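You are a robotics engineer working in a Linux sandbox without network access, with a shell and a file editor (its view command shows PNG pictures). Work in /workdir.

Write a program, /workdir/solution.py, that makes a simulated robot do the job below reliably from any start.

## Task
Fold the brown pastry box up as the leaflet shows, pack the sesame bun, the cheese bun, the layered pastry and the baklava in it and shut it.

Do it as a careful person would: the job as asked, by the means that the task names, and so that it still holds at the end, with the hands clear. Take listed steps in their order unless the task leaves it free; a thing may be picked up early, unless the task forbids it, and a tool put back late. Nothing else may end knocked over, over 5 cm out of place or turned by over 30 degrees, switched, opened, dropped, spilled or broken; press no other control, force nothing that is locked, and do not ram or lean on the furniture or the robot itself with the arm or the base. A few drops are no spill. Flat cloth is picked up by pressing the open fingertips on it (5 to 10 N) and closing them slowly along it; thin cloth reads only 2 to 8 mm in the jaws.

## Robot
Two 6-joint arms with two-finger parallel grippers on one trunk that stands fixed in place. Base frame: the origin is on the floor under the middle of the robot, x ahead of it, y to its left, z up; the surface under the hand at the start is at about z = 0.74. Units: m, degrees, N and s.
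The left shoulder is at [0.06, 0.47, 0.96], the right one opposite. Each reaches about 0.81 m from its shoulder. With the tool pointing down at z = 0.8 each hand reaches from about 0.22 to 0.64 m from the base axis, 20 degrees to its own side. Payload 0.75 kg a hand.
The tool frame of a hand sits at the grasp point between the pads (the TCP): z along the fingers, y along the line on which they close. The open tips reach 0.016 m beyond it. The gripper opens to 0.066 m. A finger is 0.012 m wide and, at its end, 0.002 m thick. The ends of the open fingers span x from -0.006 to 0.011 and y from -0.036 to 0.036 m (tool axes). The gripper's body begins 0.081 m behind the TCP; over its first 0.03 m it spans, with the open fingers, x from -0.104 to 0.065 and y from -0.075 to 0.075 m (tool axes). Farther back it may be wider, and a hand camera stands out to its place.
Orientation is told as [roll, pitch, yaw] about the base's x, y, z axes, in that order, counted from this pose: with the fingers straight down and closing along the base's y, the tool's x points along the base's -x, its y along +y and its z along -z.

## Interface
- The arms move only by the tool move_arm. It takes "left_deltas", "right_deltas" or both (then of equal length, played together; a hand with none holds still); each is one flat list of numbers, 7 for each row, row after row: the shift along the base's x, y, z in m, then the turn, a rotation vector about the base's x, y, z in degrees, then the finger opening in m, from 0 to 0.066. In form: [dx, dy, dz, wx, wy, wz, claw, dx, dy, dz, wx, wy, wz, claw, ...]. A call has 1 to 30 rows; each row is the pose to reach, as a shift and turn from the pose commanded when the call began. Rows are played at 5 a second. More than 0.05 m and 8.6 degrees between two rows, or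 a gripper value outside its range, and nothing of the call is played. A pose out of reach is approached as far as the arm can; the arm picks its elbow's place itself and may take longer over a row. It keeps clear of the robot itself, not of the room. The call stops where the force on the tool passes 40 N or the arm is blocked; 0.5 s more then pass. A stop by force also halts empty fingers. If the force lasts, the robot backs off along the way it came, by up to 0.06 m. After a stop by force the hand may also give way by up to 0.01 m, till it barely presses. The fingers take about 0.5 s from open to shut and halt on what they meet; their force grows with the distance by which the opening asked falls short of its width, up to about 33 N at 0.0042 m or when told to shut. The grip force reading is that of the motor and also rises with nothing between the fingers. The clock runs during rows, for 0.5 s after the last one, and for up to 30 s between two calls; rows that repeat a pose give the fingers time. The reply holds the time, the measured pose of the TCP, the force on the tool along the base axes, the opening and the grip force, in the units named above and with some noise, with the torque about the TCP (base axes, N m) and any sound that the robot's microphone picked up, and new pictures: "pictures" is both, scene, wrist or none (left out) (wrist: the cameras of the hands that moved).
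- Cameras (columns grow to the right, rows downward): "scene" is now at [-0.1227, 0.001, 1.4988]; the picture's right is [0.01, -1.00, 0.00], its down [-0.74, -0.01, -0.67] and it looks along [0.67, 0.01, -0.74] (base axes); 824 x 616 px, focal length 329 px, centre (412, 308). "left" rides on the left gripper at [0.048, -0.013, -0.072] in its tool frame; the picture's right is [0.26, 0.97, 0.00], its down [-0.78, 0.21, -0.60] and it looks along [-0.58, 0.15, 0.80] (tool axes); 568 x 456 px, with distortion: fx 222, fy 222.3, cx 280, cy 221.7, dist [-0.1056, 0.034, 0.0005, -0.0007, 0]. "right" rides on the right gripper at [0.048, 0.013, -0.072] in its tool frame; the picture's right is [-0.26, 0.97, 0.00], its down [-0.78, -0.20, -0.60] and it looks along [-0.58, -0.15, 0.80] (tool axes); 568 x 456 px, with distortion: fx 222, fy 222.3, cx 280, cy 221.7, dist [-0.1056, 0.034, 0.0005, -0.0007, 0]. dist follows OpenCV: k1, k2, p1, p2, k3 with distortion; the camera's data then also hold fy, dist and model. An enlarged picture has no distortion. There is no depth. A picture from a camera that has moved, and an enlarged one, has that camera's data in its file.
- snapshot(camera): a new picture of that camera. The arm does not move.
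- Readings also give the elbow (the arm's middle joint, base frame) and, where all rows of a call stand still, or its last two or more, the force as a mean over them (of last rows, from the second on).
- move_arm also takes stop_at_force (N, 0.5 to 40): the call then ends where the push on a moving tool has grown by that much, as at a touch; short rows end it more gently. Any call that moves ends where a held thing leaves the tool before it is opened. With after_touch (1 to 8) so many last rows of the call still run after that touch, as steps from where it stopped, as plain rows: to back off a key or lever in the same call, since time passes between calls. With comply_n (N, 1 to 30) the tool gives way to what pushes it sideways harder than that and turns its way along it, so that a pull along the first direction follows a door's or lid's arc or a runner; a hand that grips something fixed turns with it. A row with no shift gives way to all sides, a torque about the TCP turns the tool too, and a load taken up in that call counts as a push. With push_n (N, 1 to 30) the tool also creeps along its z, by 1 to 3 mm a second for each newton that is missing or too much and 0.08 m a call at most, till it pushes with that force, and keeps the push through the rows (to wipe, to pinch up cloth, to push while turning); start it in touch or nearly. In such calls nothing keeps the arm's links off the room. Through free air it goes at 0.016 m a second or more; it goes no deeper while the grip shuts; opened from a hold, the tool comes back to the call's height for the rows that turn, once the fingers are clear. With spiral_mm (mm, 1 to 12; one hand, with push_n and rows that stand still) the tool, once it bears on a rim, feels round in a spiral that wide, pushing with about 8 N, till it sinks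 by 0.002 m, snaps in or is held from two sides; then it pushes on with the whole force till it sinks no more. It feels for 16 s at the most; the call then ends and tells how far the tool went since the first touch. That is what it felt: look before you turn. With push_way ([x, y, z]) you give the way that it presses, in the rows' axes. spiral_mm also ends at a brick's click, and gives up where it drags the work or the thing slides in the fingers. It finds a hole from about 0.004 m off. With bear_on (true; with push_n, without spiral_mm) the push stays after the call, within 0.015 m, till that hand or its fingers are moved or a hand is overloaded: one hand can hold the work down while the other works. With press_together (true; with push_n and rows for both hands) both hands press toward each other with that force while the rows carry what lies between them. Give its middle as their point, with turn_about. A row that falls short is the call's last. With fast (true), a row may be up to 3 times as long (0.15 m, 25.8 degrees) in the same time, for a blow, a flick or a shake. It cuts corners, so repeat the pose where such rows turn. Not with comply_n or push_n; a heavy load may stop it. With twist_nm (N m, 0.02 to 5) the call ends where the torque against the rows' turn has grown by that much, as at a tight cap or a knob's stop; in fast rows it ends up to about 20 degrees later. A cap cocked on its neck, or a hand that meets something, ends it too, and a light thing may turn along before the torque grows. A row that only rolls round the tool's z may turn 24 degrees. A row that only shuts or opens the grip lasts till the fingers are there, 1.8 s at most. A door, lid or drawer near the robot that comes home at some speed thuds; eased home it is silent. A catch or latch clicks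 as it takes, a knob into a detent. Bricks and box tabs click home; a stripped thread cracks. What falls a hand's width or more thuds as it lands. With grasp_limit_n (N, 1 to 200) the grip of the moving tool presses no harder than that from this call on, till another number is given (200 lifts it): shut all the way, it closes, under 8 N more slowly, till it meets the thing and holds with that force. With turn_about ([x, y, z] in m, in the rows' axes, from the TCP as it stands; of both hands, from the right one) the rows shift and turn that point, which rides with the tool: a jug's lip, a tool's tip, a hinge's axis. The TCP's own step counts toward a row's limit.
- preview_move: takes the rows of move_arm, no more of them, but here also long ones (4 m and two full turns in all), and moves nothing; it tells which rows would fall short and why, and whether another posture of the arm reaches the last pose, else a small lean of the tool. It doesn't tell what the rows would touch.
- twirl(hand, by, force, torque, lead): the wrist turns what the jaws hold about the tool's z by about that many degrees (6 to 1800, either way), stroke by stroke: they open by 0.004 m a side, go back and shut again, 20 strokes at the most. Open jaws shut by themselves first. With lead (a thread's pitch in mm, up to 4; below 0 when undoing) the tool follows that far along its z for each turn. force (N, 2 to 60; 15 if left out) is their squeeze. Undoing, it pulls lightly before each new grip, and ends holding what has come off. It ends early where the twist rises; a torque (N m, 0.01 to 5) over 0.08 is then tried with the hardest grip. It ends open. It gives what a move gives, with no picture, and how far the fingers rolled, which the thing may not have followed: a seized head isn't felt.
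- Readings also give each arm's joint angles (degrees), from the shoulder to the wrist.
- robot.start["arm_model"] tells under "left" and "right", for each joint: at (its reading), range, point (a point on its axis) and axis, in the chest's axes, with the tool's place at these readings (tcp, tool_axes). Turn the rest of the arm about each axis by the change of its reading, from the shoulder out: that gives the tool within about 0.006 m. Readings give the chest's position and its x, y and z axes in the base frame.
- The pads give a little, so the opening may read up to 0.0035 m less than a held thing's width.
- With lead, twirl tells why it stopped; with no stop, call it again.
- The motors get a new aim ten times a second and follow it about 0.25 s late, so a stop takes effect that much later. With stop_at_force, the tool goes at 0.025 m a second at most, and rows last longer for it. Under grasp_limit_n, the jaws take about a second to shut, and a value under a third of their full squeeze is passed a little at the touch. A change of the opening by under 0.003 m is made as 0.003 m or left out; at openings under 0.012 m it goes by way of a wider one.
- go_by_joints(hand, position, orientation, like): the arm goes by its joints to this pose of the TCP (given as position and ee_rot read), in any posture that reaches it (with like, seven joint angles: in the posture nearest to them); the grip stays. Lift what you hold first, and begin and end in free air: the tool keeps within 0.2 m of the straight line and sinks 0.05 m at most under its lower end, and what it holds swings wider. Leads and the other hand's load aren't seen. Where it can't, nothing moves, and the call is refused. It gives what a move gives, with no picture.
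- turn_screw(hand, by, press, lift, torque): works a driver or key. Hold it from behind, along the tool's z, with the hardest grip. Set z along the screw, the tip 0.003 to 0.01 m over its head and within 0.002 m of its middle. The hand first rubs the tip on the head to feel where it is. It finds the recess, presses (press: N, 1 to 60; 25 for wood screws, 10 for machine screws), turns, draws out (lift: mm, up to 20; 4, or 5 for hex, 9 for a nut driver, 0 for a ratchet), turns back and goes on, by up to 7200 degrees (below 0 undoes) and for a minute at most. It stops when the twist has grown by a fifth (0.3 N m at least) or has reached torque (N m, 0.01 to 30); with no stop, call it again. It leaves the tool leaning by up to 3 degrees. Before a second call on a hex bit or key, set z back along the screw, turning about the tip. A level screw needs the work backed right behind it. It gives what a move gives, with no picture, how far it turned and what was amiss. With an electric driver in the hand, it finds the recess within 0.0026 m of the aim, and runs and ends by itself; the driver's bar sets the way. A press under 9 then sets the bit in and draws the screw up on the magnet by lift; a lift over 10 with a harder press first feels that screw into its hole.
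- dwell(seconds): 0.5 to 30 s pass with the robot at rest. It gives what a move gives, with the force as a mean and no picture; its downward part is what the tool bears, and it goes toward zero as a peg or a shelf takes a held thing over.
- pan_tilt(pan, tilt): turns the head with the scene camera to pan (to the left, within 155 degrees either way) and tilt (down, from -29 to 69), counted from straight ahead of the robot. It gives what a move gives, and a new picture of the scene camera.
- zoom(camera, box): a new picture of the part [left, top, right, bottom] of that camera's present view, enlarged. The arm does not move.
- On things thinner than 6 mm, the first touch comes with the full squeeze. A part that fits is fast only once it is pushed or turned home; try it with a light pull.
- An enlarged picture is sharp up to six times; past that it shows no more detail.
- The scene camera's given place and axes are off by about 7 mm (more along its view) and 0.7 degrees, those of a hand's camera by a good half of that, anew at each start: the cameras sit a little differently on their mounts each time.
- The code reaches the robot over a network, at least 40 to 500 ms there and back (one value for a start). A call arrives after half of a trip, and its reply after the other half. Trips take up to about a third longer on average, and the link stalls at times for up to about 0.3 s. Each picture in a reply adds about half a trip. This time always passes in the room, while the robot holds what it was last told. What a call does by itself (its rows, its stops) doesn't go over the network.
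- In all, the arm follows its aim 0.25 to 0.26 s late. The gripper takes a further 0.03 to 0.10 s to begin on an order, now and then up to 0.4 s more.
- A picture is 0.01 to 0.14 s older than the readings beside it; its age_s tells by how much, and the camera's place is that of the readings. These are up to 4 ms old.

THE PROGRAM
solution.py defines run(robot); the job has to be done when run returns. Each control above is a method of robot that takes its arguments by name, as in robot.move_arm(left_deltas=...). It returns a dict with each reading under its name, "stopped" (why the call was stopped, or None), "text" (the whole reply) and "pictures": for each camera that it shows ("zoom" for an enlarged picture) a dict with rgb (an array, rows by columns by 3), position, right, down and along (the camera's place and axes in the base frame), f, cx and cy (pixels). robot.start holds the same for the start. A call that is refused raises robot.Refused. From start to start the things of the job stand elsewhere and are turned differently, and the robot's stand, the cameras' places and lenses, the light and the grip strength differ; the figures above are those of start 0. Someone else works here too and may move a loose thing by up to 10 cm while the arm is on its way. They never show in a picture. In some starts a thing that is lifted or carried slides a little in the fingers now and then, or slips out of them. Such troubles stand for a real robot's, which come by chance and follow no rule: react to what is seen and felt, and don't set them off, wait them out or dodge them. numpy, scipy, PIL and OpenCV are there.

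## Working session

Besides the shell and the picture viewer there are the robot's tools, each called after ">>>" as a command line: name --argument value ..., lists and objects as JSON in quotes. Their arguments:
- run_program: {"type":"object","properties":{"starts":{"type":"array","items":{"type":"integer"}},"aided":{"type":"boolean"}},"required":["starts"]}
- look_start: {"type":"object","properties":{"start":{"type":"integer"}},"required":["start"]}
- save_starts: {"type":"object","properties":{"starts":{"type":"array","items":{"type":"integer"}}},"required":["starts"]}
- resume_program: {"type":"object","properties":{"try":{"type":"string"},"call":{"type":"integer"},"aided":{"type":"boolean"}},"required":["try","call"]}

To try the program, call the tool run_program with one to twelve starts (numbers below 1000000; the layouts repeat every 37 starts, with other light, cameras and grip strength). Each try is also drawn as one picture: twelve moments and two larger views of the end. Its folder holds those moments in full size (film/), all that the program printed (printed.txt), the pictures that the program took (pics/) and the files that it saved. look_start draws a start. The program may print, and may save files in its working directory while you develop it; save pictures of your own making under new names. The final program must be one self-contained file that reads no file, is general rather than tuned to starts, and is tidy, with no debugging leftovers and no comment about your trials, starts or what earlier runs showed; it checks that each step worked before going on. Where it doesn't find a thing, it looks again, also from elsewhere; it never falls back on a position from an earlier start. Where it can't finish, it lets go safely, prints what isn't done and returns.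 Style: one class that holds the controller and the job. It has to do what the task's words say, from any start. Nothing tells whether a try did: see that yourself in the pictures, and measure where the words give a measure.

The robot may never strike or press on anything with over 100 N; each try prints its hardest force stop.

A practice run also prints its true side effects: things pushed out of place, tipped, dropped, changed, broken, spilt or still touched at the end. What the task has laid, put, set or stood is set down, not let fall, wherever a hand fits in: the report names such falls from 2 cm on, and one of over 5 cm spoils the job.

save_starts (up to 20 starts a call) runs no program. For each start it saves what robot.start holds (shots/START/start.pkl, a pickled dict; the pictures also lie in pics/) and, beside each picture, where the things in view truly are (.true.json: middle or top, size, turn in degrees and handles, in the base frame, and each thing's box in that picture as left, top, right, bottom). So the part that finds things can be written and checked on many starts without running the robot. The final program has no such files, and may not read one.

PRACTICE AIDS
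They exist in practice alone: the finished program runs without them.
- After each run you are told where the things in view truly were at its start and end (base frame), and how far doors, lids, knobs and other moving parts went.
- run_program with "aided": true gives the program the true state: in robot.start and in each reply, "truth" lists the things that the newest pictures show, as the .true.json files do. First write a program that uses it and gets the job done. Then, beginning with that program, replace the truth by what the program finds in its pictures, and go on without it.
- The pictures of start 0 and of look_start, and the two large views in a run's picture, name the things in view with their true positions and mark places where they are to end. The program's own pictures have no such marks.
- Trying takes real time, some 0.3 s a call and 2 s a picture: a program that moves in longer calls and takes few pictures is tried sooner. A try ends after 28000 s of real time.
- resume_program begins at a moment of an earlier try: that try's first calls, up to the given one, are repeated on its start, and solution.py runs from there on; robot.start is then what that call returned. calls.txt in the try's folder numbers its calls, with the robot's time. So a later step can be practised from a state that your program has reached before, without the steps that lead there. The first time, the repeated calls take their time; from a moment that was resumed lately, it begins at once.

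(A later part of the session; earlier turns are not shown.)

```bash
cd /workdir; cat src/b_ctrl.py
```

```text
class Setback(Exception):
    """A step did not go as planned."""


class PastryBoxJob:
    """Drives both arms in calibrated coordinates and does the job."""

    def __init__(self, robot):
        self.robot = robot
        self.reading = dict(robot.start)
        self.head = robot.start["pictures"][SCENE]
        self.joint_offset = {hand: np.zeros(6) for hand in MIRROR}
        self.mount = {camera: np.zeros(6) for camera in (LEFT, RIGHT, SCENE)}
        self.box, self.folds = None, np.zeros(PANEL_COUNT)
        self.hands = {hand: SimpleNamespace(finger=0, lag=np.zeros(6), trim=np.zeros(6)) for hand in MIRROR}
        for hand, state in self.hands.items():
            self.take_up(hand)
            state.sent = state.sent[0], TOOL_DOWN

    # ------------------------------------------------------------ motion

    def call(self, control, **arguments):
        try:
            reply = getattr(self.robot, control)(**arguments)
        except self.robot.Refused as refusal:
            raise Setback(f"{control} was refused: {refusal}") from None
        self.reading.update(reply)
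        return reply

    def told_pose(self, hand):
        R = Rotation.from_euler("xyz", self.reading[hand + "_ee_rot"], degrees=True).as_matrix() @ TOOL_DOWN
        return np.array(self.reading[hand + "_position"]), R

    def joints(self, hand):
        coarse = np.radians(self.reading[hand + "_joint angles"])[[0, 1, 3, 4, 5, 6]]
        q = inverse(hand, *self.told_pose(hand), coarse)
        return coarse if q is None else q

    def gap(self, hand):
        return self.reading[hand + "_grip_width"]

    def tip_in_tool(self, hand, gap):
        """The steered point: the end of one finger's inner face, or midway between the two."""
        return vec(TIP_X, self.hands[hand].finger * gap / 2, TIP_Z)

    def tip(self, hand):
        p, R = forward(hand, self.joints(hand) + self.joint_offset[hand])
        return p + R @ self.tip_in_tool(hand, self.gap(hand))

    def miss(self, hand):
        """How far the tip is from where it was sent."""
        return self.tip(hand) - self.hands[hand].p

    def steer_finger(self, hand, finger):
        state = self.hands[hand]
        state.p = state.p + state.R[:, 1] * (finger - state.finger) * state.gap / 2
        state.finger = finger

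    def resting_command(self, hand):
        """The command that keeps the hand where it is; the robot falls back on it after a stop."""
        q = self.joints(hand)
        return forward(hand, q - sag(hand, q))

    def take_up(self, hand):
        """Goes on from where the hand is."""
        state = self.hands[hand]
        state.p, state.R = self.tip(hand), forward(hand, self.joints(hand) + self.joint_offset[hand])[1]
        state.q, state.gap, state.push, state.sent = self.joints(hand), self.gap(hand), NONE, self.resting_command(hand)

    def posture(self, hand, p, R, gap, near=None):
        """Joint readings that put the tip at p, None if the arm has none."""
        q = inverse(hand, p - R @ self.tip_in_tool(hand, gap), R, near)
        if q is None:
            return None
        q = q - self.joint_offset[hand]
        return q if ((q > JOINT_RANGE[:, 0]) & (q < JOINT_RANGE[:, 1])).all() else None

    def spread_out(self, paths, step, twist):
        """Fills the paths in with small steps, the same number for each hand."""
        keys = ("p", "R", "gap", "push")
        rows = {hand: [{key: getattr(self.hands[hand], key) for key in keys}] for hand in paths}
        for k in range(max(map(len, paths.values()))):
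            legs = {hand: (rows[hand][-1], {**rows[hand][-1], **path[min(k, len(path) - 1)]})
                    for hand, path in paths.items()}
            count = max(max(np.linalg.norm(b["p"] - a["p"]) / step, np.linalg.norm(turn_between(b["R"], a["R"])) / twist)
                        for a, b in legs.values())
            count = max(1, int(np.ceil(count - 1e-6)))
            for hand, (a, b) in legs.items():
                for share in np.arange(1, count + 1) / count:
                    row = {key: a[key] * (1 - share) + b[key] * share for key in ("p", "gap", "push")}
                    rows[hand].append({**row, "R": turn(turn_between(b["R"], a["R"]) * share) @ a["R"]})
        return {hand: path[1:] for hand, path in rows.items()}

    def commands(self, hand, rows):
        """Poses to command so that the soft joints reach the rows and press with the rows' push."""
        state, out = self.hands[hand], []
        last, lag = state.q, state.lag
        for row in rows:
            q = self.posture(hand, row["p"], row["R"], row["gap"], last)
            if q is None or row["p"][2] < TABLE - 0.006:
                raise Setback(f"the {hand} hand cannot go to {np.round(row['p'], 3)}")
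            lag, last = np.clip(lag + (q - last) / np.radians(0.25), -1, 1), q
            give = jacobian(hand, q, self.tip_in_tool(hand, row["gap"])).T @ row["push"] / JOINT_STIFFNESS
            droop = sag(hand, q)
            lead = (JOINT_FRICTION + FRICTION_PER_SAG * np.abs(droop)) * lag
            out.append((*forward(hand, q - droop + lead + give + state.trim), row["gap"]))
        return out, dict(rows[-1], q=last, lag=lag)

    def move(self, paths, step=0.03, twist=7, hold=0, **options):
        """Moves the hands along lists of waypoints, each with any of p, R, gap and push, and stays hold rows."""
        paths = {hand: [path] if isinstance(path, dict) else path for hand, path in paths.items()}
        rows = {hand: path + path[-1:] * hold for hand, path in self.spread_out(paths, step, twist).items()}
        planned = {hand: self.commands(hand, path) for hand, path in rows.items()}
        reply = self.play([dict(zip(rows, poses)) for poses in zip(*(poses for poses, _ in planned.values()))], **options)
        for hand, (_, reached) in planned.items():
            vars(self.hands[hand]).update(reached)
        return reply

    def within_limits(self, goals):
        """The commands with more of them in between wherever a step is longer than the robot allows."""
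        rows = [{hand: self.hands[hand].sent for hand in goals[0]}]
        for goal in goals:
            legs = {hand: (p, R, goal[hand][0] - p, turn_between(goal[hand][1], R)) for hand, (p, R, *_) in rows[-1].items()}
            count = 1 + int(max(max(np.linalg.norm(leg[2]) / 0.048, np.linalg.norm(leg[3]) / 8.3) for leg in legs.values()))
            rows += [{hand: (p + shift * share, turn(twist * share) @ R, goal[hand][2])
                      for hand, (p, R, shift, twist) in legs.items()} for share in np.arange(1, count + 1) / count]
        return rows[1:]

    def play(self, goals, pictures=None, carrying=False, **options):
        """Sends the commands; card that slips from between the fingers halts the robot but is no reason to end."""
        while goals:
            goals = self.within_limits(goals)
            batch, goals = goals[:30], goals[30:]
            for hand in batch[0]:
                p0, R0 = self.hands[hand].sent
                options[hand + "_deltas"] = [float(x) for p, R, gap in (row[hand] for row in batch)
                                             for x in (*(p - p0), *turn_between(R, R0), np.clip(gap, 0, FULL_GAP))]
            if pictures and not goals:
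                options["pictures"] = pictures
            reply = self.call("move_arm", **options)
            slipped = re.search(r"row (\d+).*left the tool", reply["stopped"] or "")
            if slipped and not carrying:
                resting = {hand: (*state.sent, state.gap) for hand, state in self.hands.items()}
                goals = [{**resting, **row} for row in batch[int(slipped[1]) - 1:] + goals]
                for hand, state in self.hands.items():
                    state.sent = self.resting_command(hand)
            elif reply["stopped"] or "short" in reply["text"]:
                for hand in (MIRROR if reply["stopped"] else batch[0]):
                    self.take_up(hand)
                raise Setback(f"the arm was stopped: {reply['stopped'] or 'out of reach'}")
            else:
                for hand, (p, R, _) in batch[-1].items():
                    self.hands[hand].sent = p, R
        return reply

    def settle(self, hand):
        """In free air: takes out what the tip is still off."""
        state = self.hands[hand]
        state.trim = np.clip(state.trim + state.q - self.joints(hand), -0.02, 0.02)

    def travel(self, goals, **options):
        """Long moves through free air, evenly in the joints and never lower than their ends."""
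        paths = {}
        for hand, goal in goals.items():
            state = self.hands[hand]
            goal = {"R": state.R, "gap": state.gap, **goal}
            q = self.posture(hand, goal["p"], goal["R"], goal["gap"])
            if q is None:
                raise Setback(f"the {hand} hand cannot reach {np.round(goal['p'], 3)}")
            paths[hand], state.trim = [], np.zeros(6)
            count = 2 + int(np.abs(q - state.q).max() / np.radians(7))
            for share in np.arange(1, count + 1) / count:
                p, R = forward(hand, state.q + (q - state.q) * share + self.joint_offset[hand])
                p = p + R @ self.tip_in_tool(hand, goal["gap"])
                p[2] = max(p[2], min(state.p[2], goal["p"][2]))
                paths[hand].append(dict(p=p, R=R, gap=goal["gap"], push=NONE))
        return self.move(paths, step=0.047, twist=8.2, **options)

    def raised(self, hand, height):
        p = self.hands[hand].p
        return vec(p[0], p[1], max(p[2], TABLE + height))

    def lift(self, *hands, height=0.1):
        """Takes the hands straight up, with the jaws a little open so that no card comes along."""
        self.move({hand: [dict(push=NONE), dict(p=self.raised(hand, height), gap=max(self.hands[hand].gap, 0.012))]
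                   for hand in hands})

    def park(self, *hands):
        for hand in hands:
            self.steer_finger(hand, 0)
        if any(self.hands[hand].p[2] < TABLE + 0.09 for hand in hands):
            self.lift(*hands)
        self.travel({hand: dict(p=vec(0.33, -0.44 * MIRROR[hand], 1.0), R=self.leaning(0, 0, 45, False)) for hand in hands},
                    hold=1)
        for hand in hands:
            self.resync(hand)

    def resync(self, hand):
        """In free air: a hand that rests far from its goal shows that the robot's commanded pose is another."""
        state = self.hands[hand]
        (p, R), (goal, axes) = self.told_pose(hand), forward(hand, state.q)
        if np.linalg.norm(p - goal) > 0.005 or np.linalg.norm(turn_between(R, axes)) > 1.5:
            state.sent = state.sent[0] + p - goal, R @ axes.T @ state.sent[1]

    # ------------------------------------------------------------ the box's frame

    def at(self, x, y, z=0.0):
        return apply(self.box, vec(x, y, z))

    def way(self, x, y, z=0.0):
        return self.box[:3, :3] @ vec(x, y, z)

    def in_box(self, p):
        return (p - self.box[:3, 3]) @ self.box[:3, :3]

    def leaning(self, to_x, to_y, facing, in_box=True):
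        """Tool orientation with the wrist leaning toward X and Y and the hand's camera facing a bearing."""
        c, s = cos_sin(facing)
        R = tool_axes(-vec(*np.tan(np.radians([to_x, to_y])), 1), vec(-s, c, 0))
        return self.box[:3, :3] @ R if in_box else R

    def reaching(self, hand, points, facing, lean=(0, 0), reach=0.575):
        """The orientation with the least added lean toward the shoulder that brings all points within reach."""
        toward = unit((shoulder(hand) - np.mean(points, 0))[:2]) @ self.box[:2, :2]
        for extra in np.arange(0, 1.3, 0.05):
            R = self.leaning(*np.degrees(np.arctan(np.tan(np.radians(lean)) + extra * toward)), facing)
            if np.linalg.norm(np.array(points) - R[:, 2] * (WRIST_TO_TCP + TIP_Z) - shoulder(hand), axis=1).max() < reach:
                return R
        raise Setback(f"the box is out of the {hand} hand's reach")

    def tip_clearance(self, hand, R):
        """How far the lowest corner of the fingertip lies below the steered point."""
        finger = self.hands[hand].finger
        thickness = abs(R[2, 1]) if finger == 0 else max(0, -finger * R[2, 1])
        return abs(R[2, 0]) * TIP_HALF_WIDTH + thickness * TIP_THICKNESS

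    # ------------------------------------------------------------ seeing

    def camera_pose(self, view, joint_offset, mount):
        pose = view.told @ nudge(mount)
        if view.camera == SCENE:
            return pose
        true, told = (rigid(*forward(view.camera, view.q + offset)[::-1]) for offset in (joint_offset, 0))
        return true @ np.linalg.inv(told) @ pose

    def view(self, camera, picture):
        view = make_view(picture)
        view.camera, view.q = camera, None if camera == SCENE else self.joints(camera)
        view.pose = self.camera_pose(view, self.joint_offset.get(camera), self.mount[camera])
        return view

    def hand_view(self, hand):
        return self.view(hand, self.call("snapshot", camera=hand)["pictures"][hand])

    def scene_view(self, points):
        """An enlarged picture of the head camera that shows all the points."""
        head = self.view(SCENE, self.head)
        pixels, size = project(head, points), np.array(head.rgb.shape[1::-1])
        half = np.minimum(((pixels.max(0) - pixels.min(0)) / size).max() / 2 * size + 12, size / 2)
        middle = np.clip((pixels.max(0) + pixels.min(0)) / 2, half, size - half)
        window = [int(x) for x in (*(middle - half), *(middle + half))]
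        return self.view(SCENE, self.call("zoom", camera=SCENE, box=window)["pictures"]["zoom"])

    def box_view(self):
        poses = panel_poses(self.box, self.folds)
        return self.scene_view(np.vstack([apply(T, np.c_[panel[3], np.zeros(len(panel[3]))])
                                          for T, panel in zip(poses, PANELS)]))

    def find_blank(self):
        """Finds the flat blank anywhere on the table and returns a close view of it with the fit."""
        self.head = self.call("pan_tilt", pan=8, tilt=54)["pictures"][SCENE]
        view = self.view(SCENE, self.head)
        spread = (0.01, 0.01, 0.01, 0.5, 0.5, 3)
        fits = [fit_box([view], pose, self.folds, spread, reaches=(6, 4, 3, 3)) for pose in blank_candidates(view)]
        self.box = max(fits, key=lambda fit: fit.hits).pose
        view = self.box_view()
        fit = fit_box([view], self.box, self.folds, (0.02, 0.02, 0.02, 2, 2, 3))
        if fit.quality < 0.5:
            raise Setback("the flat box is not in sight")
        self.box = flat_pose(*fit.pose[:2, 3], turn_between(fit.pose[:3, :3], np.eye(3))[2])
        return view, fit

    def look(self, free=(), hands=(), scene=True, **options):
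        """Brings the box's place and the creases in free up to date."""
        views = [self.box_view()] * scene + [self.hand_view(hand) for hand in hands]
        fit = fit_box(views, self.box, self.folds, (0.01, 0.01, 1e-4, 0.01, 0.01, 3), free,
                      **{"reaches": (20, 12, 8, 5, 3, 3), **options})
        self.box, self.folds = flat_pose(*fit.pose[:2, 3], turn_between(fit.pose[:3, :3], np.eye(3))[2]), fit.folds
        return fit

    # ------------------------------------------------------------ calibration

    def calibrate(self):
        """Finds the joints' offsets and the cameras' places from pictures of the blank in several postures."""
        postures = {LEFT: [(0, 0, 90), (-25, 0, 45), (20, 0, 0), (0, 30, -30), (0, 0, -90), (0, -20, 10)],
                    RIGHT: [(-10, -25, 90), (0, -5, 80), (-30, -10, 55), (-20, -35, 35), (15, -20, 5), (-5, -30, -25)]}
        shots = [self.measure_shot(*self.find_blank())]
        for hand, over in ((LEFT, -0.03), (RIGHT, -0.13)):
            for to_x, to_y, facing in postures[hand]:
                R, p = self.leaning(to_x, to_y, facing, False), self.at(0, over, 0.13)
                p[0] = np.clip(p[0], 0.33, 0.40)
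                while np.linalg.norm(p - R[:, 2] * (WRIST_TO_TCP + TIP_Z) - shoulder(hand)) > 0.575:
                    p[1] -= 0.01 * MIRROR[hand]
                reply = self.travel({hand: dict(p=p, R=R, gap=FULL_GAP)}, hold=2, pictures="wrist")
                view = self.view(hand, reply["pictures"][hand])
                fit = self.fit_loosely(view, self.tip(hand))
                if fit.quality > 0.7 and fit.hits > 60:
                    shots.append(self.measure_shot(view, fit))
                    self.solve_calibration(shots)
            self.park(hand)

    def fit_loosely(self, view, tip):
        """Fits the blank to a picture of a hand whose pose may be some degrees off."""
        best = None
        for tilt in [NONE] + [sign * 3 * axis for axis in (X, Y, Z) for sign in (1, -1)]:
            start = rigid(turn(tilt), tip - turn(tilt) @ tip) @ self.box
            fit = fit_box([view], start, self.folds, (0.02, 0.02, 0.02, 6, 6, 6), reaches=(20, 14, 10, 7, 5, 3, 3))
            if best is None or fit.hits > best.hits:
                best = fit
            if best.quality > 0.9:
                break
        return best

    @staticmethod
    def measure_shot(view, fit):
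        """The blank's pose before the camera, with weights that allow for what the model leaves out."""
        lever = np.radians(np.cross(np.eye(3), fit.pose[:3, 3] - view.pose[:3, 3]).T)
        carry = np.block([[np.eye(3), lever], [np.zeros((3, 3)), np.eye(3)]])
        covariance = fit.covariance + carry @ np.diag([0.0004] * 3 + [0.1 * (view.camera != SCENE)] * 3) ** 2 @ carry.T
        return SimpleNamespace(view=view, seen=fit.pose, then=view.pose, weights=np.linalg.inv(np.linalg.cholesky(covariance)))

    def solve_calibration(self, shots):
        joint_spread = np.radians([0.6, 0.8, 0.8, 2.2, 2.2, 2.2])
        hand_spread, scene_spread = [0.003] * 3 + [0.35] * 3, [0.006, 0.006, 0.01, 0.6, 0.6, 0.6]
        spread = np.r_[joint_spread, joint_spread, hand_spread, hand_spread, scene_spread]

        def unpack(x):
            parts = (x[:30] * spread).reshape(5, 6)
            return (dict(zip((LEFT, RIGHT), parts)), dict(zip((LEFT, RIGHT, SCENE), parts[2:])),
                    self.box @ nudge(vec(x[30] / 100, x[31] / 100, 0, 0, 0, x[32])))

        def misfit(x):
            offsets, mounts, box = unpack(x)
            out = [x[:30]]
            for shot in shots:
                camera = shot.view.camera
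                seen = shot.then @ np.linalg.inv(self.camera_pose(shot.view, offsets.get(camera), mounts[camera])) @ box
                out.append(shot.weights @ np.r_[seen[:3, 3] - shot.seen[:3, 3], turn_between(seen[:3, :3], shot.seen[:3, :3])])
            return np.concatenate(out)

        solution = least_squares(misfit, np.zeros(33), loss="soft_l1", f_scale=2)
        self.joint_offset, self.mount, self.box = unpack(solution.x)
        for hand, state in self.hands.items():
            sent = state.sent
            self.take_up(hand)
            state.sent = sent
        return solution
```

```bash
cd /workdir; cat src/c_job.py; cat src/dev.py; cat mk2.py
```

```text
    # ------------------------------------------------------------ holding and dragging

    def hover(self, hand, p, R, gap, finger=0, height=0.1):
        """Brings the tip to p from above."""
        if self.hands[hand].p[2] < TABLE + height - 0.005:
            self.lift(hand, height=height)
        self.steer_finger(hand, finger)
        self.travel({hand: dict(p=vec(p[0], p[1], max(p[2], TABLE + height)), R=R, gap=gap)})
        self.move({hand: dict(p=p)}, hold=1)
        self.settle(hand)

    def press_down(self, hand, x, y, R, force, gap=0.0, height=CARD):
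        """Sets the fingertips on the card and leaves them pressing."""
        self.steer_finger(hand, 0)
        spot = self.at(x, y, height + self.tip_clearance(hand, R))
        self.hover(hand, spot + 0.014 * Z, R, gap)
        self.move({hand: [dict(p=spot), dict(push=-force / 2 * Z), dict(push=-force * Z)]}, step=0.005)

    def drag(self, goal, spots, force=9):
        """Slides the box to a pose under a fingertip of each hand."""
        shift, twist = goal[:3, 3] - self.box[:3, 3], turn_between(goal[:3, :3], self.box[:3, :3])
        count = 2 + int((np.linalg.norm(shift) + np.radians(abs(twist[2])) * 0.2) / 0.022)
        poses = [rigid(turn(twist * share) @ self.box[:3, :3], self.box[:3, 3] + shift * share)
                 for share in np.linspace(0, 1.15, count + 1)]
        paths = {}
        for hand, (x, y) in spots.items():
            track = np.array([apply(pose, vec(x, y, CARD)) for pose in poses])
            R = self.reaching(hand, track, 45 if hand == LEFT else 20, (0, -12 * MIRROR[hand]))
            self.press_down(hand, x, y, R, force)
            track[:, 2] = self.hands[hand].p[2]
            paths[hand] = [dict(p=b, push=force * (0.45 * unit(b - a) - Z)) for a, b in zip(track, track[1:])]
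            paths[hand].append(dict(push=-force * Z))
        self.move(paths, step=0.03)
        self.box = poses[round(count / 1.15)]
        self.park(*spots)

    def slide(self, goal, force=10):
        """Slides the box to a pose under the two fingertips that press on it."""
        state, start = self.hands[LEFT], self.box
        shift, twist = goal[:3, 3] - start[:3, 3], turn_between(goal[:3, :3], start[:3, :3])
        count, path, last = 2 + int(max(np.linalg.norm(shift) / 0.02, abs(twist[2]) / 6)), [], state.p
        for share in np.linspace(0, 1.1, count + 1)[1:]:
            motion = rigid(turn(twist * share) @ start[:3, :3], start[:3, 3] + shift * share) @ np.linalg.inv(start)
            p = apply(motion, state.p)
            path.append(dict(p=p, R=motion[:3, :3] @ state.R, push=force * (0.45 * unit(p - last) - Z)))
            last = p
        self.move({LEFT: path + [dict(push=-force * Z)]})
        self.box = goal

    # ------------------------------------------------------------ folding

    def pry(self, hand, hinge, out, length, R, force):
        """Pushes one open finger against the edge of a flat panel and lifts the edge by friction."""
        finger = int(np.sign(R[:, 1] @ self.way(*out)))
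        self.steer_finger(hand, finger)
        inward = -self.way(*out)
        edge = self.at(*(hinge + out * length)) + self.tip_clearance(hand, R) * Z
        self.hover(hand, edge - inward * 0.01 + 0.014 * Z, R, FULL_GAP, finger, height=0.075)
        holder = OTHER[hand]
        holding = self.hands[holder].push
        self.move({hand: [dict(p=edge - inward * 0.01), dict(push=-5 * Z), dict(p=edge),
                          dict(push=inward * force / 2 - 5 * Z), dict(push=inward * force - 4 * Z)],
                   holder: [{}, {}, {}, dict(push=holding - inward * force / 4), dict(push=holding - inward * force / 2)]},
                  step=0.005)
        start = self.tip(hand)
        arc = [dict(p=start, push=force * inward)]
        for angle in range(5, 41, 5):
            c, s = cos_sin(angle)
            ease = np.interp(angle, (20, 40), (force, 6))
            arc.append(dict(p=start + length * ((1 - c) * inward + s * Z), push=ease * inward))
        self.move({hand: arc, holder: [{}] * 6 + [dict(push=holding)]}, hold=1)
        if self.miss(hand) @ inward < 0.009:
            return True
        self.move({hand: [dict(push=NONE), dict(p=edge - inward * 0.012 + 0.05 * Z)]})
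        self.lift(hand, height=0.075)
        return False

    def sweep(self, hand, hinge, out, radius, angles, gaps=None, force=2.0, **options):
        """Leads a fingertip round a crease, behind the panel that it pushes over."""
        path = []
        for k, angle in enumerate(angles):
            c, s = cos_sin(angle)
            along, normal = c * out + s * Z, c * Z - s * out
            path.append(dict(p=self.at(*(hinge + along * radius + (Z - normal) * CARD / 2)), push=force * self.way(*normal)))
            if gaps is not None:
                path[-1]["gap"] = np.interp(angle, *gaps)
        self.move({hand: path}, **options)

    def raise_side(self, e, y, top=136):
        hinge, out = vec(e * SIDE_X, y, 0), e * X
        for force in ((16, 18, 18, 18) if e > 0 else (9, 12, 15, 15)):
            if self.pry(LEFT, hinge, out, 0.0535, self.leaning(e * 8, 0, 90), force):
                break
            self.look([SIDE[e]], hands=[LEFT], scene=False, reaches=(12, 8, 5, 3, 3))
        else:
            raise Setback("the side could not be lifted")
        self.sweep(LEFT, hinge, out, 0.044, np.linspace(52, top, 11), ((50, 110), (FULL_GAP, 0.03)), hold=18, pictures="wrist")
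        self.truth('held')
        self.sweep(LEFT, hinge, out, 0.046, (120, 105, 90, 75), force=0)
        self.lift(LEFT)
        self.folds[SIDE[e]] = 0.58 * top

    def on_panel(self, panel, folds, point, along, normal):
        """Tip and tool for jaws that straddle a panel at a point, all given in the flat blank."""
        T = panel_poses(self.box, folds)[panel]
        return dict(p=apply(T, point), R=T[:3, :3] @ tool_axes(along, normal))

    def fork_on_ear(self, e, f, angle, side=94):
        """Jaws that straddle an ear from above; the hand's camera swings round the far side."""
        folds = self.folds.copy()
        folds[EAR[e, f]], folds[SIDE[e]] = angle, side
        c, s = cos_sin(np.interp(angle, (60, 100), (24, 0)) if f < 0 else 0)
        return self.on_panel(EAR[e, f], folds, vec(e * 0.118, f * 0.125, 0), vec(-e * c, f * s, 0), -f * Z)

    def fold_ear(self, e, f, top):
        start = max(self.folds[EAR[e, f]], 15)
        grip = self.fork_on_ear(e, f, start)
        spot = self.fork_on_ear(e, f, self.folds[EAR[e, f]], self.folds[SIDE[e]])["p"]
        self.hover(LEFT, spot + 0.04 * Z, grip["R"], 0.045)
        self.move({LEFT: [dict(p=spot), dict(p=grip["p"], gap=0.0)]}, step=0.015, hold=4, grasp_limit_n=12)
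        self.move({LEFT: [self.fork_on_ear(e, f, angle) for angle in np.linspace(start, top, 19)[1:]]}, twist=8.2, hold=14)
        back = [self.fork_on_ear(e, f, angle) for angle in np.linspace(top, 0.56 * top, 10)[1:]]
        self.move({LEFT: back + [dict(gap=0.02), {}, dict(p=back[-1]["p"] + 0.07 * Z)]}, twist=8.2)
        self.folds[EAR[e, f]] = 0.56 * top

    def rolled(self, outward, sideways):
        """Tool that closes across the front wall, leaning out from the wall and along it."""
        return self.box[:3, :3] @ turn(outward * X) @ turn(sideways * Y) @ self.leaning(0, 0, 0, False)

    def raise_front(self):
        self.hover(RIGHT, self.at(0, -0.2135, 0.015), self.rolled(8, 0), FULL_GAP, -1, height=0.075)
        holding = self.hands[LEFT].push
        self.move({RIGHT: [dict(p=self.at(0, -0.2135, 0.001)), dict(push=-5 * Z), dict(p=self.at(0, -0.2035, 0.001)),
                           dict(push=self.way(0, 4, -5)), dict(push=self.way(0, 8, -4))],
                   LEFT: [{}, {}, {}, dict(push=holding - self.way(0, 2)), dict(push=holding - self.way(0, 4))]}, step=0.005)
        y0 = self.in_box(self.tip(RIGHT))[1]
        path = [dict(p=self.at(0, y0 + y, z), R=self.rolled(lean, 0), push=self.way(0, force))
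                for y, z, lean, force in ((0, 0.003, 8, 8), (0.001, 0.009, 8, 8), (0.002, 0.015, 8, 7), (0.004, 0.021, 8, 5),
                                          (0.008, 0.027, 9, 4), (0.016, 0.031, 11, 3), (0.032, 0.031, 16, 2),
                                          (0.053, 0.027, 22, 2), (0.075, 0.024, 28, 2))]
        self.move({RIGHT: path, LEFT: [{}] * 4 + [dict(push=holding)]}, step=0.012)
        self.peek('pried')
        self.sweep(RIGHT, vec(0, -END_Y, 0), -Y, 0.04, np.linspace(45, 100, 7), force=3, hold=15)
        self.peek('held')
        self.sweep(RIGHT, vec(0, -END_Y, 0), -Y, 0.042, (85, 70, 60), force=0)
        self.move({RIGHT: dict(p=self.at(0, -0.175, 0.125))})

    def on_inner_wall(self, front, over, reach):
        """A point of the inner wall's outer face, in the box's frame."""
        folds = np.zeros(PANEL_COUNT)
        top = min(0.8 * over, 90)
        folds[[FRONT, TOP, INNER]] = front, top, over - top
        return apply(panel_poses(np.eye(4), folds)[INNER], vec(0, -0.152 - reach, -CARD / 2))

    def roll_pose(self, front, over, lean, reach):
        """One fingertip on the inner wall near its end, the other behind the front wall."""
        p, (c, s) = self.on_inner_wall(front, over, reach), cos_sin(over)
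        slack = np.interp(over, (135, 165), (0.008, 0.001))
        gap = min((p[1] + END_Y + CARD / 2 + slack) / cos_sin(lean)[0], 0.064) if over > 80 else 0.064
        push = self.way(0, c, -s) * np.interp(over, (20, 60, 140, 165), (0, 4, 4, 0))
        return dict(p=self.at(*p), R=self.rolled(lean, np.interp(lean, (0, 30), (-32, 0))), gap=gap, push=push)

    def roll_inner_wall(self):
        start = self.roll_pose(self.folds[FRONT], 12, 35, 0.042)
        self.hover(RIGHT, start["p"] - self.way(0, 0.018), start["R"], 0.064, 1, height=0.125)
        self.move({RIGHT: [self.roll_pose(front, 12, 35, 0.042) for front in (60, 75, 88)]}, step=0.015)
        for steps in (((35, 35, 0.043), (55, 34, 0.043), (75, 32, 0.043), (90, 26, 0.042), (105, 18, 0.042), (120, 10, 0.042)), ((135, 5, 0.042),),
                     ((150, 2, 0.042),), ((160, 0, 0.04),), ((170, 0, 0.036),), ((180, 0, 0.032),)):
            self.move({RIGHT: [self.roll_pose(90, *step) for step in steps]}, step=0.01, twist=6, hold=1, grasp_limit_n=200)
            self.peek(str(steps[-1]))
        self.move({RIGHT: dict(gap=0.004)}, hold=3)
        self.peek('squeezed')
        self.mark('squeezed')
        self.move({RIGHT: dict(gap=0.012, p=self.hands[RIGHT].p + self.way(0, 0.002))}, hold=2)
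        self.peek('eased')
        self.move({RIGHT: dict(push=NONE, gap=0.025, p=self.hands[RIGHT].p + self.way(0, 0.006))}, hold=2)
        self.peek('open')
        self.lift(RIGHT)

    def fork_on_wing(self, e, angle, depth=0.0):
        """Jaws that straddle a wing from above, tilted away from the lid."""
        folds = self.folds.copy()
        folds[WING[e]], (c, s) = angle, cos_sin(20)
        along = vec(-e * s, -c, 0)
        return self.on_panel(WING[e], folds, vec(e * 0.111, 0.285, 0) + along * depth, along, -e * Z)

    def pinch_on_wing(self, e, angle, aside=0.0, above=0.0):
        """One finger's corner behind the lid, the other one's pad on the wing's free edge and later on its face."""
        (c, s), corner = cos_sin(angle), vec(-0.019, 0, -CARD / 2)
        span = vec(0.046 * c + s * CARD / 2, 0, 0.046 * s - c * CARD / 2) - corner
        slant = max(0, np.arctan2(span[0], span[2]) - np.arcsin(0.008 / np.linalg.norm(span)))
        closing, outward = about_y(slant) @ Z, about_y(slant) @ X
        gap = span @ closing if span[0] > 0 else (corner[0] * s - CARD / 2) / c + CARD / 2
        p = corner + closing * gap / 2 + outward * (TIP_HALF_WIDTH + aside) + vec(LID_X, 0.268 + above, 0)
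        along, mirror = -cos_sin(20)[0] * Y - cos_sin(20)[1] * outward, vec(e, 1, 1)
        return dict(self.on_panel(LID, self.folds, p * mirror, along * mirror, -e * closing * mirror), gap=gap)

    def fold_wing(self, e):
        self.hover(LEFT, **self.fork_on_wing(e, 0, -0.045), gap=0.04, height=0.27)
        self.move({LEFT: [self.fork_on_wing(e, 0), dict(gap=0.0)]}, step=0.02, hold=4, grasp_limit_n=20)
        self.move({LEFT: [self.fork_on_wing(e, angle) for angle in np.linspace(0, 136, 18)[1:]]}, twist=8.2, hold=10)
        back = [self.fork_on_wing(e, angle) for angle in np.linspace(136, 75, 9)[1:]]
        self.move({LEFT: back + [dict(gap=0.016), {}, self.fork_on_wing(e, 75, -0.045)]}, twist=8.2)
        self.peek('forked'); self.mark('forked%d'%e)
        self.pinch_wing(e)

    def pinch_wing(self, e):
        rest = self.folds[WING[e]]
        self.move({LEFT: [dict(self.pinch_on_wing(e, rest, *off), gap=FULL_GAP) for off in ((0.03, 0.055), (0.03, 0), (0, 0))]}, twist=8.2, step=0.02)
        self.glance('beside')
        for angles in ((rest,), (80, 90), (100, 110), (117, 125), (140, 160), (180,)):
            self.move({LEFT: [self.pinch_on_wing(e, angle) for angle in angles]}, step=0.005, twist=5, hold=1, grasp_limit_n=200)
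            self.glance(str(angles))
        self.move({LEFT: {}}, hold=8)
        self.move({LEFT: [self.pinch_on_wing(e, angle) for angle in (150, 130, 115, 100)] + [dict(self.pinch_on_wing(e, 95), gap=0.06), {},
                   dict(self.pinch_on_wing(e, 95, 0.035, 0.1), gap=0.06)]}, step=0.015)
        self.peek('done')

    def fork_on_flap(self, angle, folds):
        folds = folds.copy()
        folds[FLAP] = angle
        return self.on_panel(FLAP, folds, vec(0, 0.346, 0), -Y, -Z)

    def hold_front_wall(self, force=16):
        self.press_down(RIGHT, 0, -0.087, self.leaning(0, -30, -90), force, 0.06, height=WALL + CARD)

    def behind_lid(self, rise, reach, lean):
        """A fingertip on the outer face of the lid, with the back wall as far up as it goes before the lid bends."""
        folds = np.zeros(PANEL_COUNT)
        folds[BACK] = min(rise, np.interp(rise, (0, 20, 100), (0, 12, 90)))
        folds[LID] = rise - folds[BACK]
        T = panel_poses(self.box, folds)[LID]
        return dict(p=apply(T, vec(0, LID_START + reach, -CARD / 2)), R=self.leaning(0, lean, 0))

    def meet_edge(self, hand, edge, inward, R, force):
        """Sets one open finger on the table beside the card and slides it against the edge."""
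        state, holder = self.hands[hand], OTHER[hand]
        finger = -int(np.sign(R[:, 1] @ inward))
        self.steer_finger(hand, finger)
        beside = edge - inward * 0.008 + self.tip_clearance(hand, R) * Z
        self.hover(hand, beside + 0.014 * Z, R, FULL_GAP, finger, height=0.075)
        self.move({hand: [dict(p=beside), dict(push=-3 * Z)]}, step=0.005, hold=1)
        state.p[2], state.lag = self.tip(hand)[2], np.zeros(6)
        holding, goal = self.hands[holder].push, state.p + inward * 0.008
        for bearing in (3, 0.5, -2):
            self.move({hand: [dict(push=-bearing * Z), dict(p=goal), dict(push=inward * 4 - bearing * Z)]}, step=0.004, hold=1)
            if self.miss(hand) @ inward > -0.003:
                break
        state.p += inward * (self.miss(hand) @ inward)
        self.move({hand: [dict(push=inward * 2), dict(p=state.p - 0.003 * Z), {}, dict(push=inward * force)],
                   holder: [{}, {}, {}, dict(push=holding - inward * force / 2)]}, hold=1)

    def on_front_wall(self, height, tilt=0):
        """Jaws across the rolled wall, with the tray tipped about its back edge."""
        R = turn(-tilt * X)
        p = vec(0, END_Y, min(tilt / 5000, 0.003)) + R @ vec(0, -0.088 - END_Y, height)
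        return dict(p=self.at(*p), R=self.box[:3, :3] @ R @ self.leaning(0, 0, 0, False))

    def crease_back_wall(self):
        """Tips the empty tray against the flat lid, so that the lid stands off the table afterwards."""
        self.hover(LEFT, **self.on_front_wall(0.03), gap=0.03)
        self.move({LEFT: dict(gap=0.0)}, hold=4, grasp_limit_n=20)
        self.move({LEFT: [self.on_front_wall(0.03, tilt) for tilt in range(5, 66, 5)]}, hold=8)
        self.peek('tilted')
        self.move({LEFT: [self.on_front_wall(0.03, tilt) for tilt in (*range(60, 5, -5), 7, 4, 2, 0)]})
        self.move({LEFT: dict(gap=0.03)}, hold=1)
        self.lift(LEFT)

    def raise_lid(self):
        start = self.behind_lid(12, 0.245, 30)
        self.hover(LEFT, start["p"], start["R"], FULL_GAP, 1, height=0.15)
        rising = [self.behind_lid(*step) for step in ((14, 0.215, 30), (28, 0.205, 30), (45, 0.195, 30), (58, 0.18, 25), (72, 0.165, 12),
                                                     (86, 0.16, 0), (100, 0.16, 0), (115, 0.165, 0), (126, 0.165, 0))]
        self.move({LEFT: rising})
        self.move({RIGHT: [dict(push=NONE), dict(p=self.at(0, -0.1, 0.075)), dict(p=self.at(0, -0.2, 0.12))]})
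        self.peek('126')
        closing = [self.behind_lid(rise, 0.165, 0) for rise in (135, 145, 155)]
        self.move({LEFT: closing}, hold=12)
        self.peek('155')
        self.move({LEFT: closing[::-1] + rising[:3:-1]})
        self.move({LEFT: dict(p=self.hands[LEFT].p - 0.085 * self.hands[LEFT].R[:, 2])})
        self.peek('free')


# ======================= DEV ONLY
import pickle, base64, builtins, sys, traceback, time
np.set_printoptions(precision=1,suppress=True,linewidth=220)
def print(*a):
    with open('log.txt','a') as f: builtins.print(*a,file=f)
TN={'front wall':FRONT,'wall top':TOP,'inner wall':INNER,'back wall':BACK,'lid':LID,'lid flap':FLAP,'right side':7,'left side':8,'right lid wing':9,'left lid wing':10,'right front ear':11,'right back ear':12,'left front ear':13,'left back ear':14}
SN=['B','fw','top','in','bw','lid','flap','S+','S-','W+','W-','E+f','E+b','E-f','E-b']
class Dev(PastryBoxJob):
    def __init__(s,robot):
        s.n=0; s.T={}; s.quiet=False
        if STATE:
            import zlib; d=pickle.loads(zlib.decompress(base64.b64decode(STATE))); s.__dict__.update(d); s.robot=robot; s.reading={**s.reading,**robot.start}
        else: super().__init__(robot)
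        s.note(robot.start)
    def mark(s,name):
        d={k:v for k,v in s.__dict__.items() if k not in('robot',)}
        d['reading']={k:v for k,v in s.reading.items() if k not in('pictures','truth')}; d['head']={**s.head,'rgb':np.zeros_like(s.head['rgb'])[:,:,:3]}
        import zlib
        open('state_%s.txt'%name,'w').write('%d %s'%(s.n,base64.b64encode(zlib.compress(pickle.dumps(d))).decode())); print('=====',name,'call',s.n,'t',s.reading['t'])
    def note(s,r):
        for t in r.get('truth') or []: s.T[t['name'].replace('brown pastry box ','')]={**t,'n':s.n}
    def call(s,control,**kw):
        s.n+=1; r=super().call(control,**kw); s.note(r)
        snd=[l for l in r['text'].split('\n') if 'sound' in l.lower() or 'click' in l.lower()]
        if snd: print('SOUND',snd)
        if r.get('stopped') or 'short' in r['text']: print('STOPPED',r.get('stopped'),[l for l in r['text'].split('\n') if 'short' in l])
        return r
    def move(s,paths,**kw):
        try: return super().move(paths,**kw)
        finally:
            fr=sys._getframe(1)
            if fr.f_code.co_name=='travel':
                with open('joints.txt','a') as f:
                    for h in paths: f.write(' '.join(map(str,[MIRROR[h],*s.hands[h].q,*s.hands[h].lag,*s.joints(h)]))+'\n')
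            if not s.quiet and s.box is not None and fr.f_code.co_name not in('park','lift','calibrate','travel'): s.show('%s:%d'%(fr.f_code.co_name,fr.f_lineno),paths)
    def show(s,tag,hs=MIRROR):
        for h in hs:
            A=s.box[:3,:3]; print(f'[{s.n}]',tag,h[0],'B',s.in_box(s.tip(h))*1000,'err',s.miss(h)@A*1000,'F',np.array(s.reading[h+'_ft_force'])@A,'g %.1f'%(s.gap(h)*1000),'q',np.round(np.degrees(s.joints(h))).astype(int))
    def truth(s,tag='',fit=None):
        b=s.T.get('brown pastry box',{}); yaw=turn_between(s.box[:3,:3],np.eye(3))[2]
        print('  >',tag,'[%d]'%s.n,'true',b.get('centre'),b.get('yaw'),'tilt',b.get('tilt'),'est-true',(s.box[:2,3]-b['centre'][:2])*1000 if b else s.box[:2,3]*1000,'%.1f'%yaw,'q %.2f'%fit.quality if fit else '',
          ' '.join('%s=%.*f%s%s'%(SN[i],int(i in (1,2,3)),s.T[k]['now'],'' if s.T[k]['n']>=s.n-2 else '?','' if s.T[k]['now']==s.folds[i] else '/%.0f'%s.folds[i]) for k,i in TN.items() if k in s.T and (abs(s.T[k]['now'])>0.9 or abs(s.folds[i])>.9)))
    def resync(s,h):
        p=s.hands[h].sent[0]; super().resync(h)
        if s.hands[h].sent[0] is not p: print('RESYNC',h,(s.hands[h].sent[0]-p)*1e3)
    def true_fold(s,i): return s.T[[k for k in TN if TN[k]==i][0]]['now']
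    def cheat(s):
        for k,i in TN.items():
            if k in s.T: s.folds[i]=s.T[k]['now']
    def look(s,*a,**kw):
        fit=super().look(*a,**kw); s.truth('look:'+sys._getframe(1).f_code.co_name,fit); return fit
    def peek(s,tag=''):
        v=s.box_view(); s.cheat()
        b=s.T.get('brown pastry box',{})
        fit=fit_box([v],s.box,s.folds,(0.02,0.02,1e-4,.01,.01,5),reaches=(30,20,12,8,5,3,3))
        if fit.quality>.5: s.box=flat_pose(*fit.pose[:2,3],turn_between(fit.pose[:3,:3],np.eye(3))[2])
        s.truth(tag,fit)
    def glance(s,tag=''):
        s.box_view(); s.truth(tag)
    def measure_shot(s,view,fit):
        print('shot',view.camera,'q %.2f hits %d'%(fit.quality,fit.hits),None if view.q is None else np.round(np.degrees(view.q))); return PastryBoxJob.measure_shot(view,fit)
    def solve_calibration(s,shots):
        s.sol=None; r=super().solve_calibration(shots); s.sol=(r.cost,np.sqrt(np.diag(np.linalg.inv(r.jac.T@r.jac))),np.linalg.norm(r.fun[30:].reshape(-1,6),axis=1)); return r
    def calibrate(s):
        super().calibrate(); print('cal cost %.1f'%s.sol[0],s.sol[2])
        for h in MIRROR: print(h,np.degrees(s.joint_offset[h]),s.mount[h]*[1e3,1e3,1e3,1,1,1])
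        print('scene',s.mount[SCENE]*[1e3,1e3,1e3,1,1,1]); s.truth('cal')
def run(robot):
    b=Dev(robot)
    try: experiment(b)
    except Exception: print(traceback.format_exc())
def close_up(b,hand,pt,half,name):
    v=b.hand_view(hand); c=np.clip(project(v,pt[None])[0],half+1,np.array([567,455])-half)
    r=b.call('zoom',camera=hand,box=[int(c[0]-half),int(c[1]-half*.8),int(c[0]+half),int(c[1]+half*.8)])
    cv2.imwrite(name,(255*(r['pictures']['zoom']['rgb'][::-1,::-1,2::-1]/255)**.5).astype(np.uint8))
import sys,glob
# mk2.py EXP [RUN STAGE]
parts=sorted(glob.glob('src/[a-z]_*.py'))+['src/dev.py','ex/%s.py'%sys.argv[1]]; st='None'
if len(sys.argv)>2:
    d=glob.glob('runs/%s*'%sys.argv[2])[0]; n,b=open('%s/state_%s.txt'%(d,sys.argv[3])).read().split(); st=repr(b); print('resume',d,'call',n)
open('solution.py','w').write(''.join(open(p).read() for p in parts)+'STATE=%s\n'%st)
```

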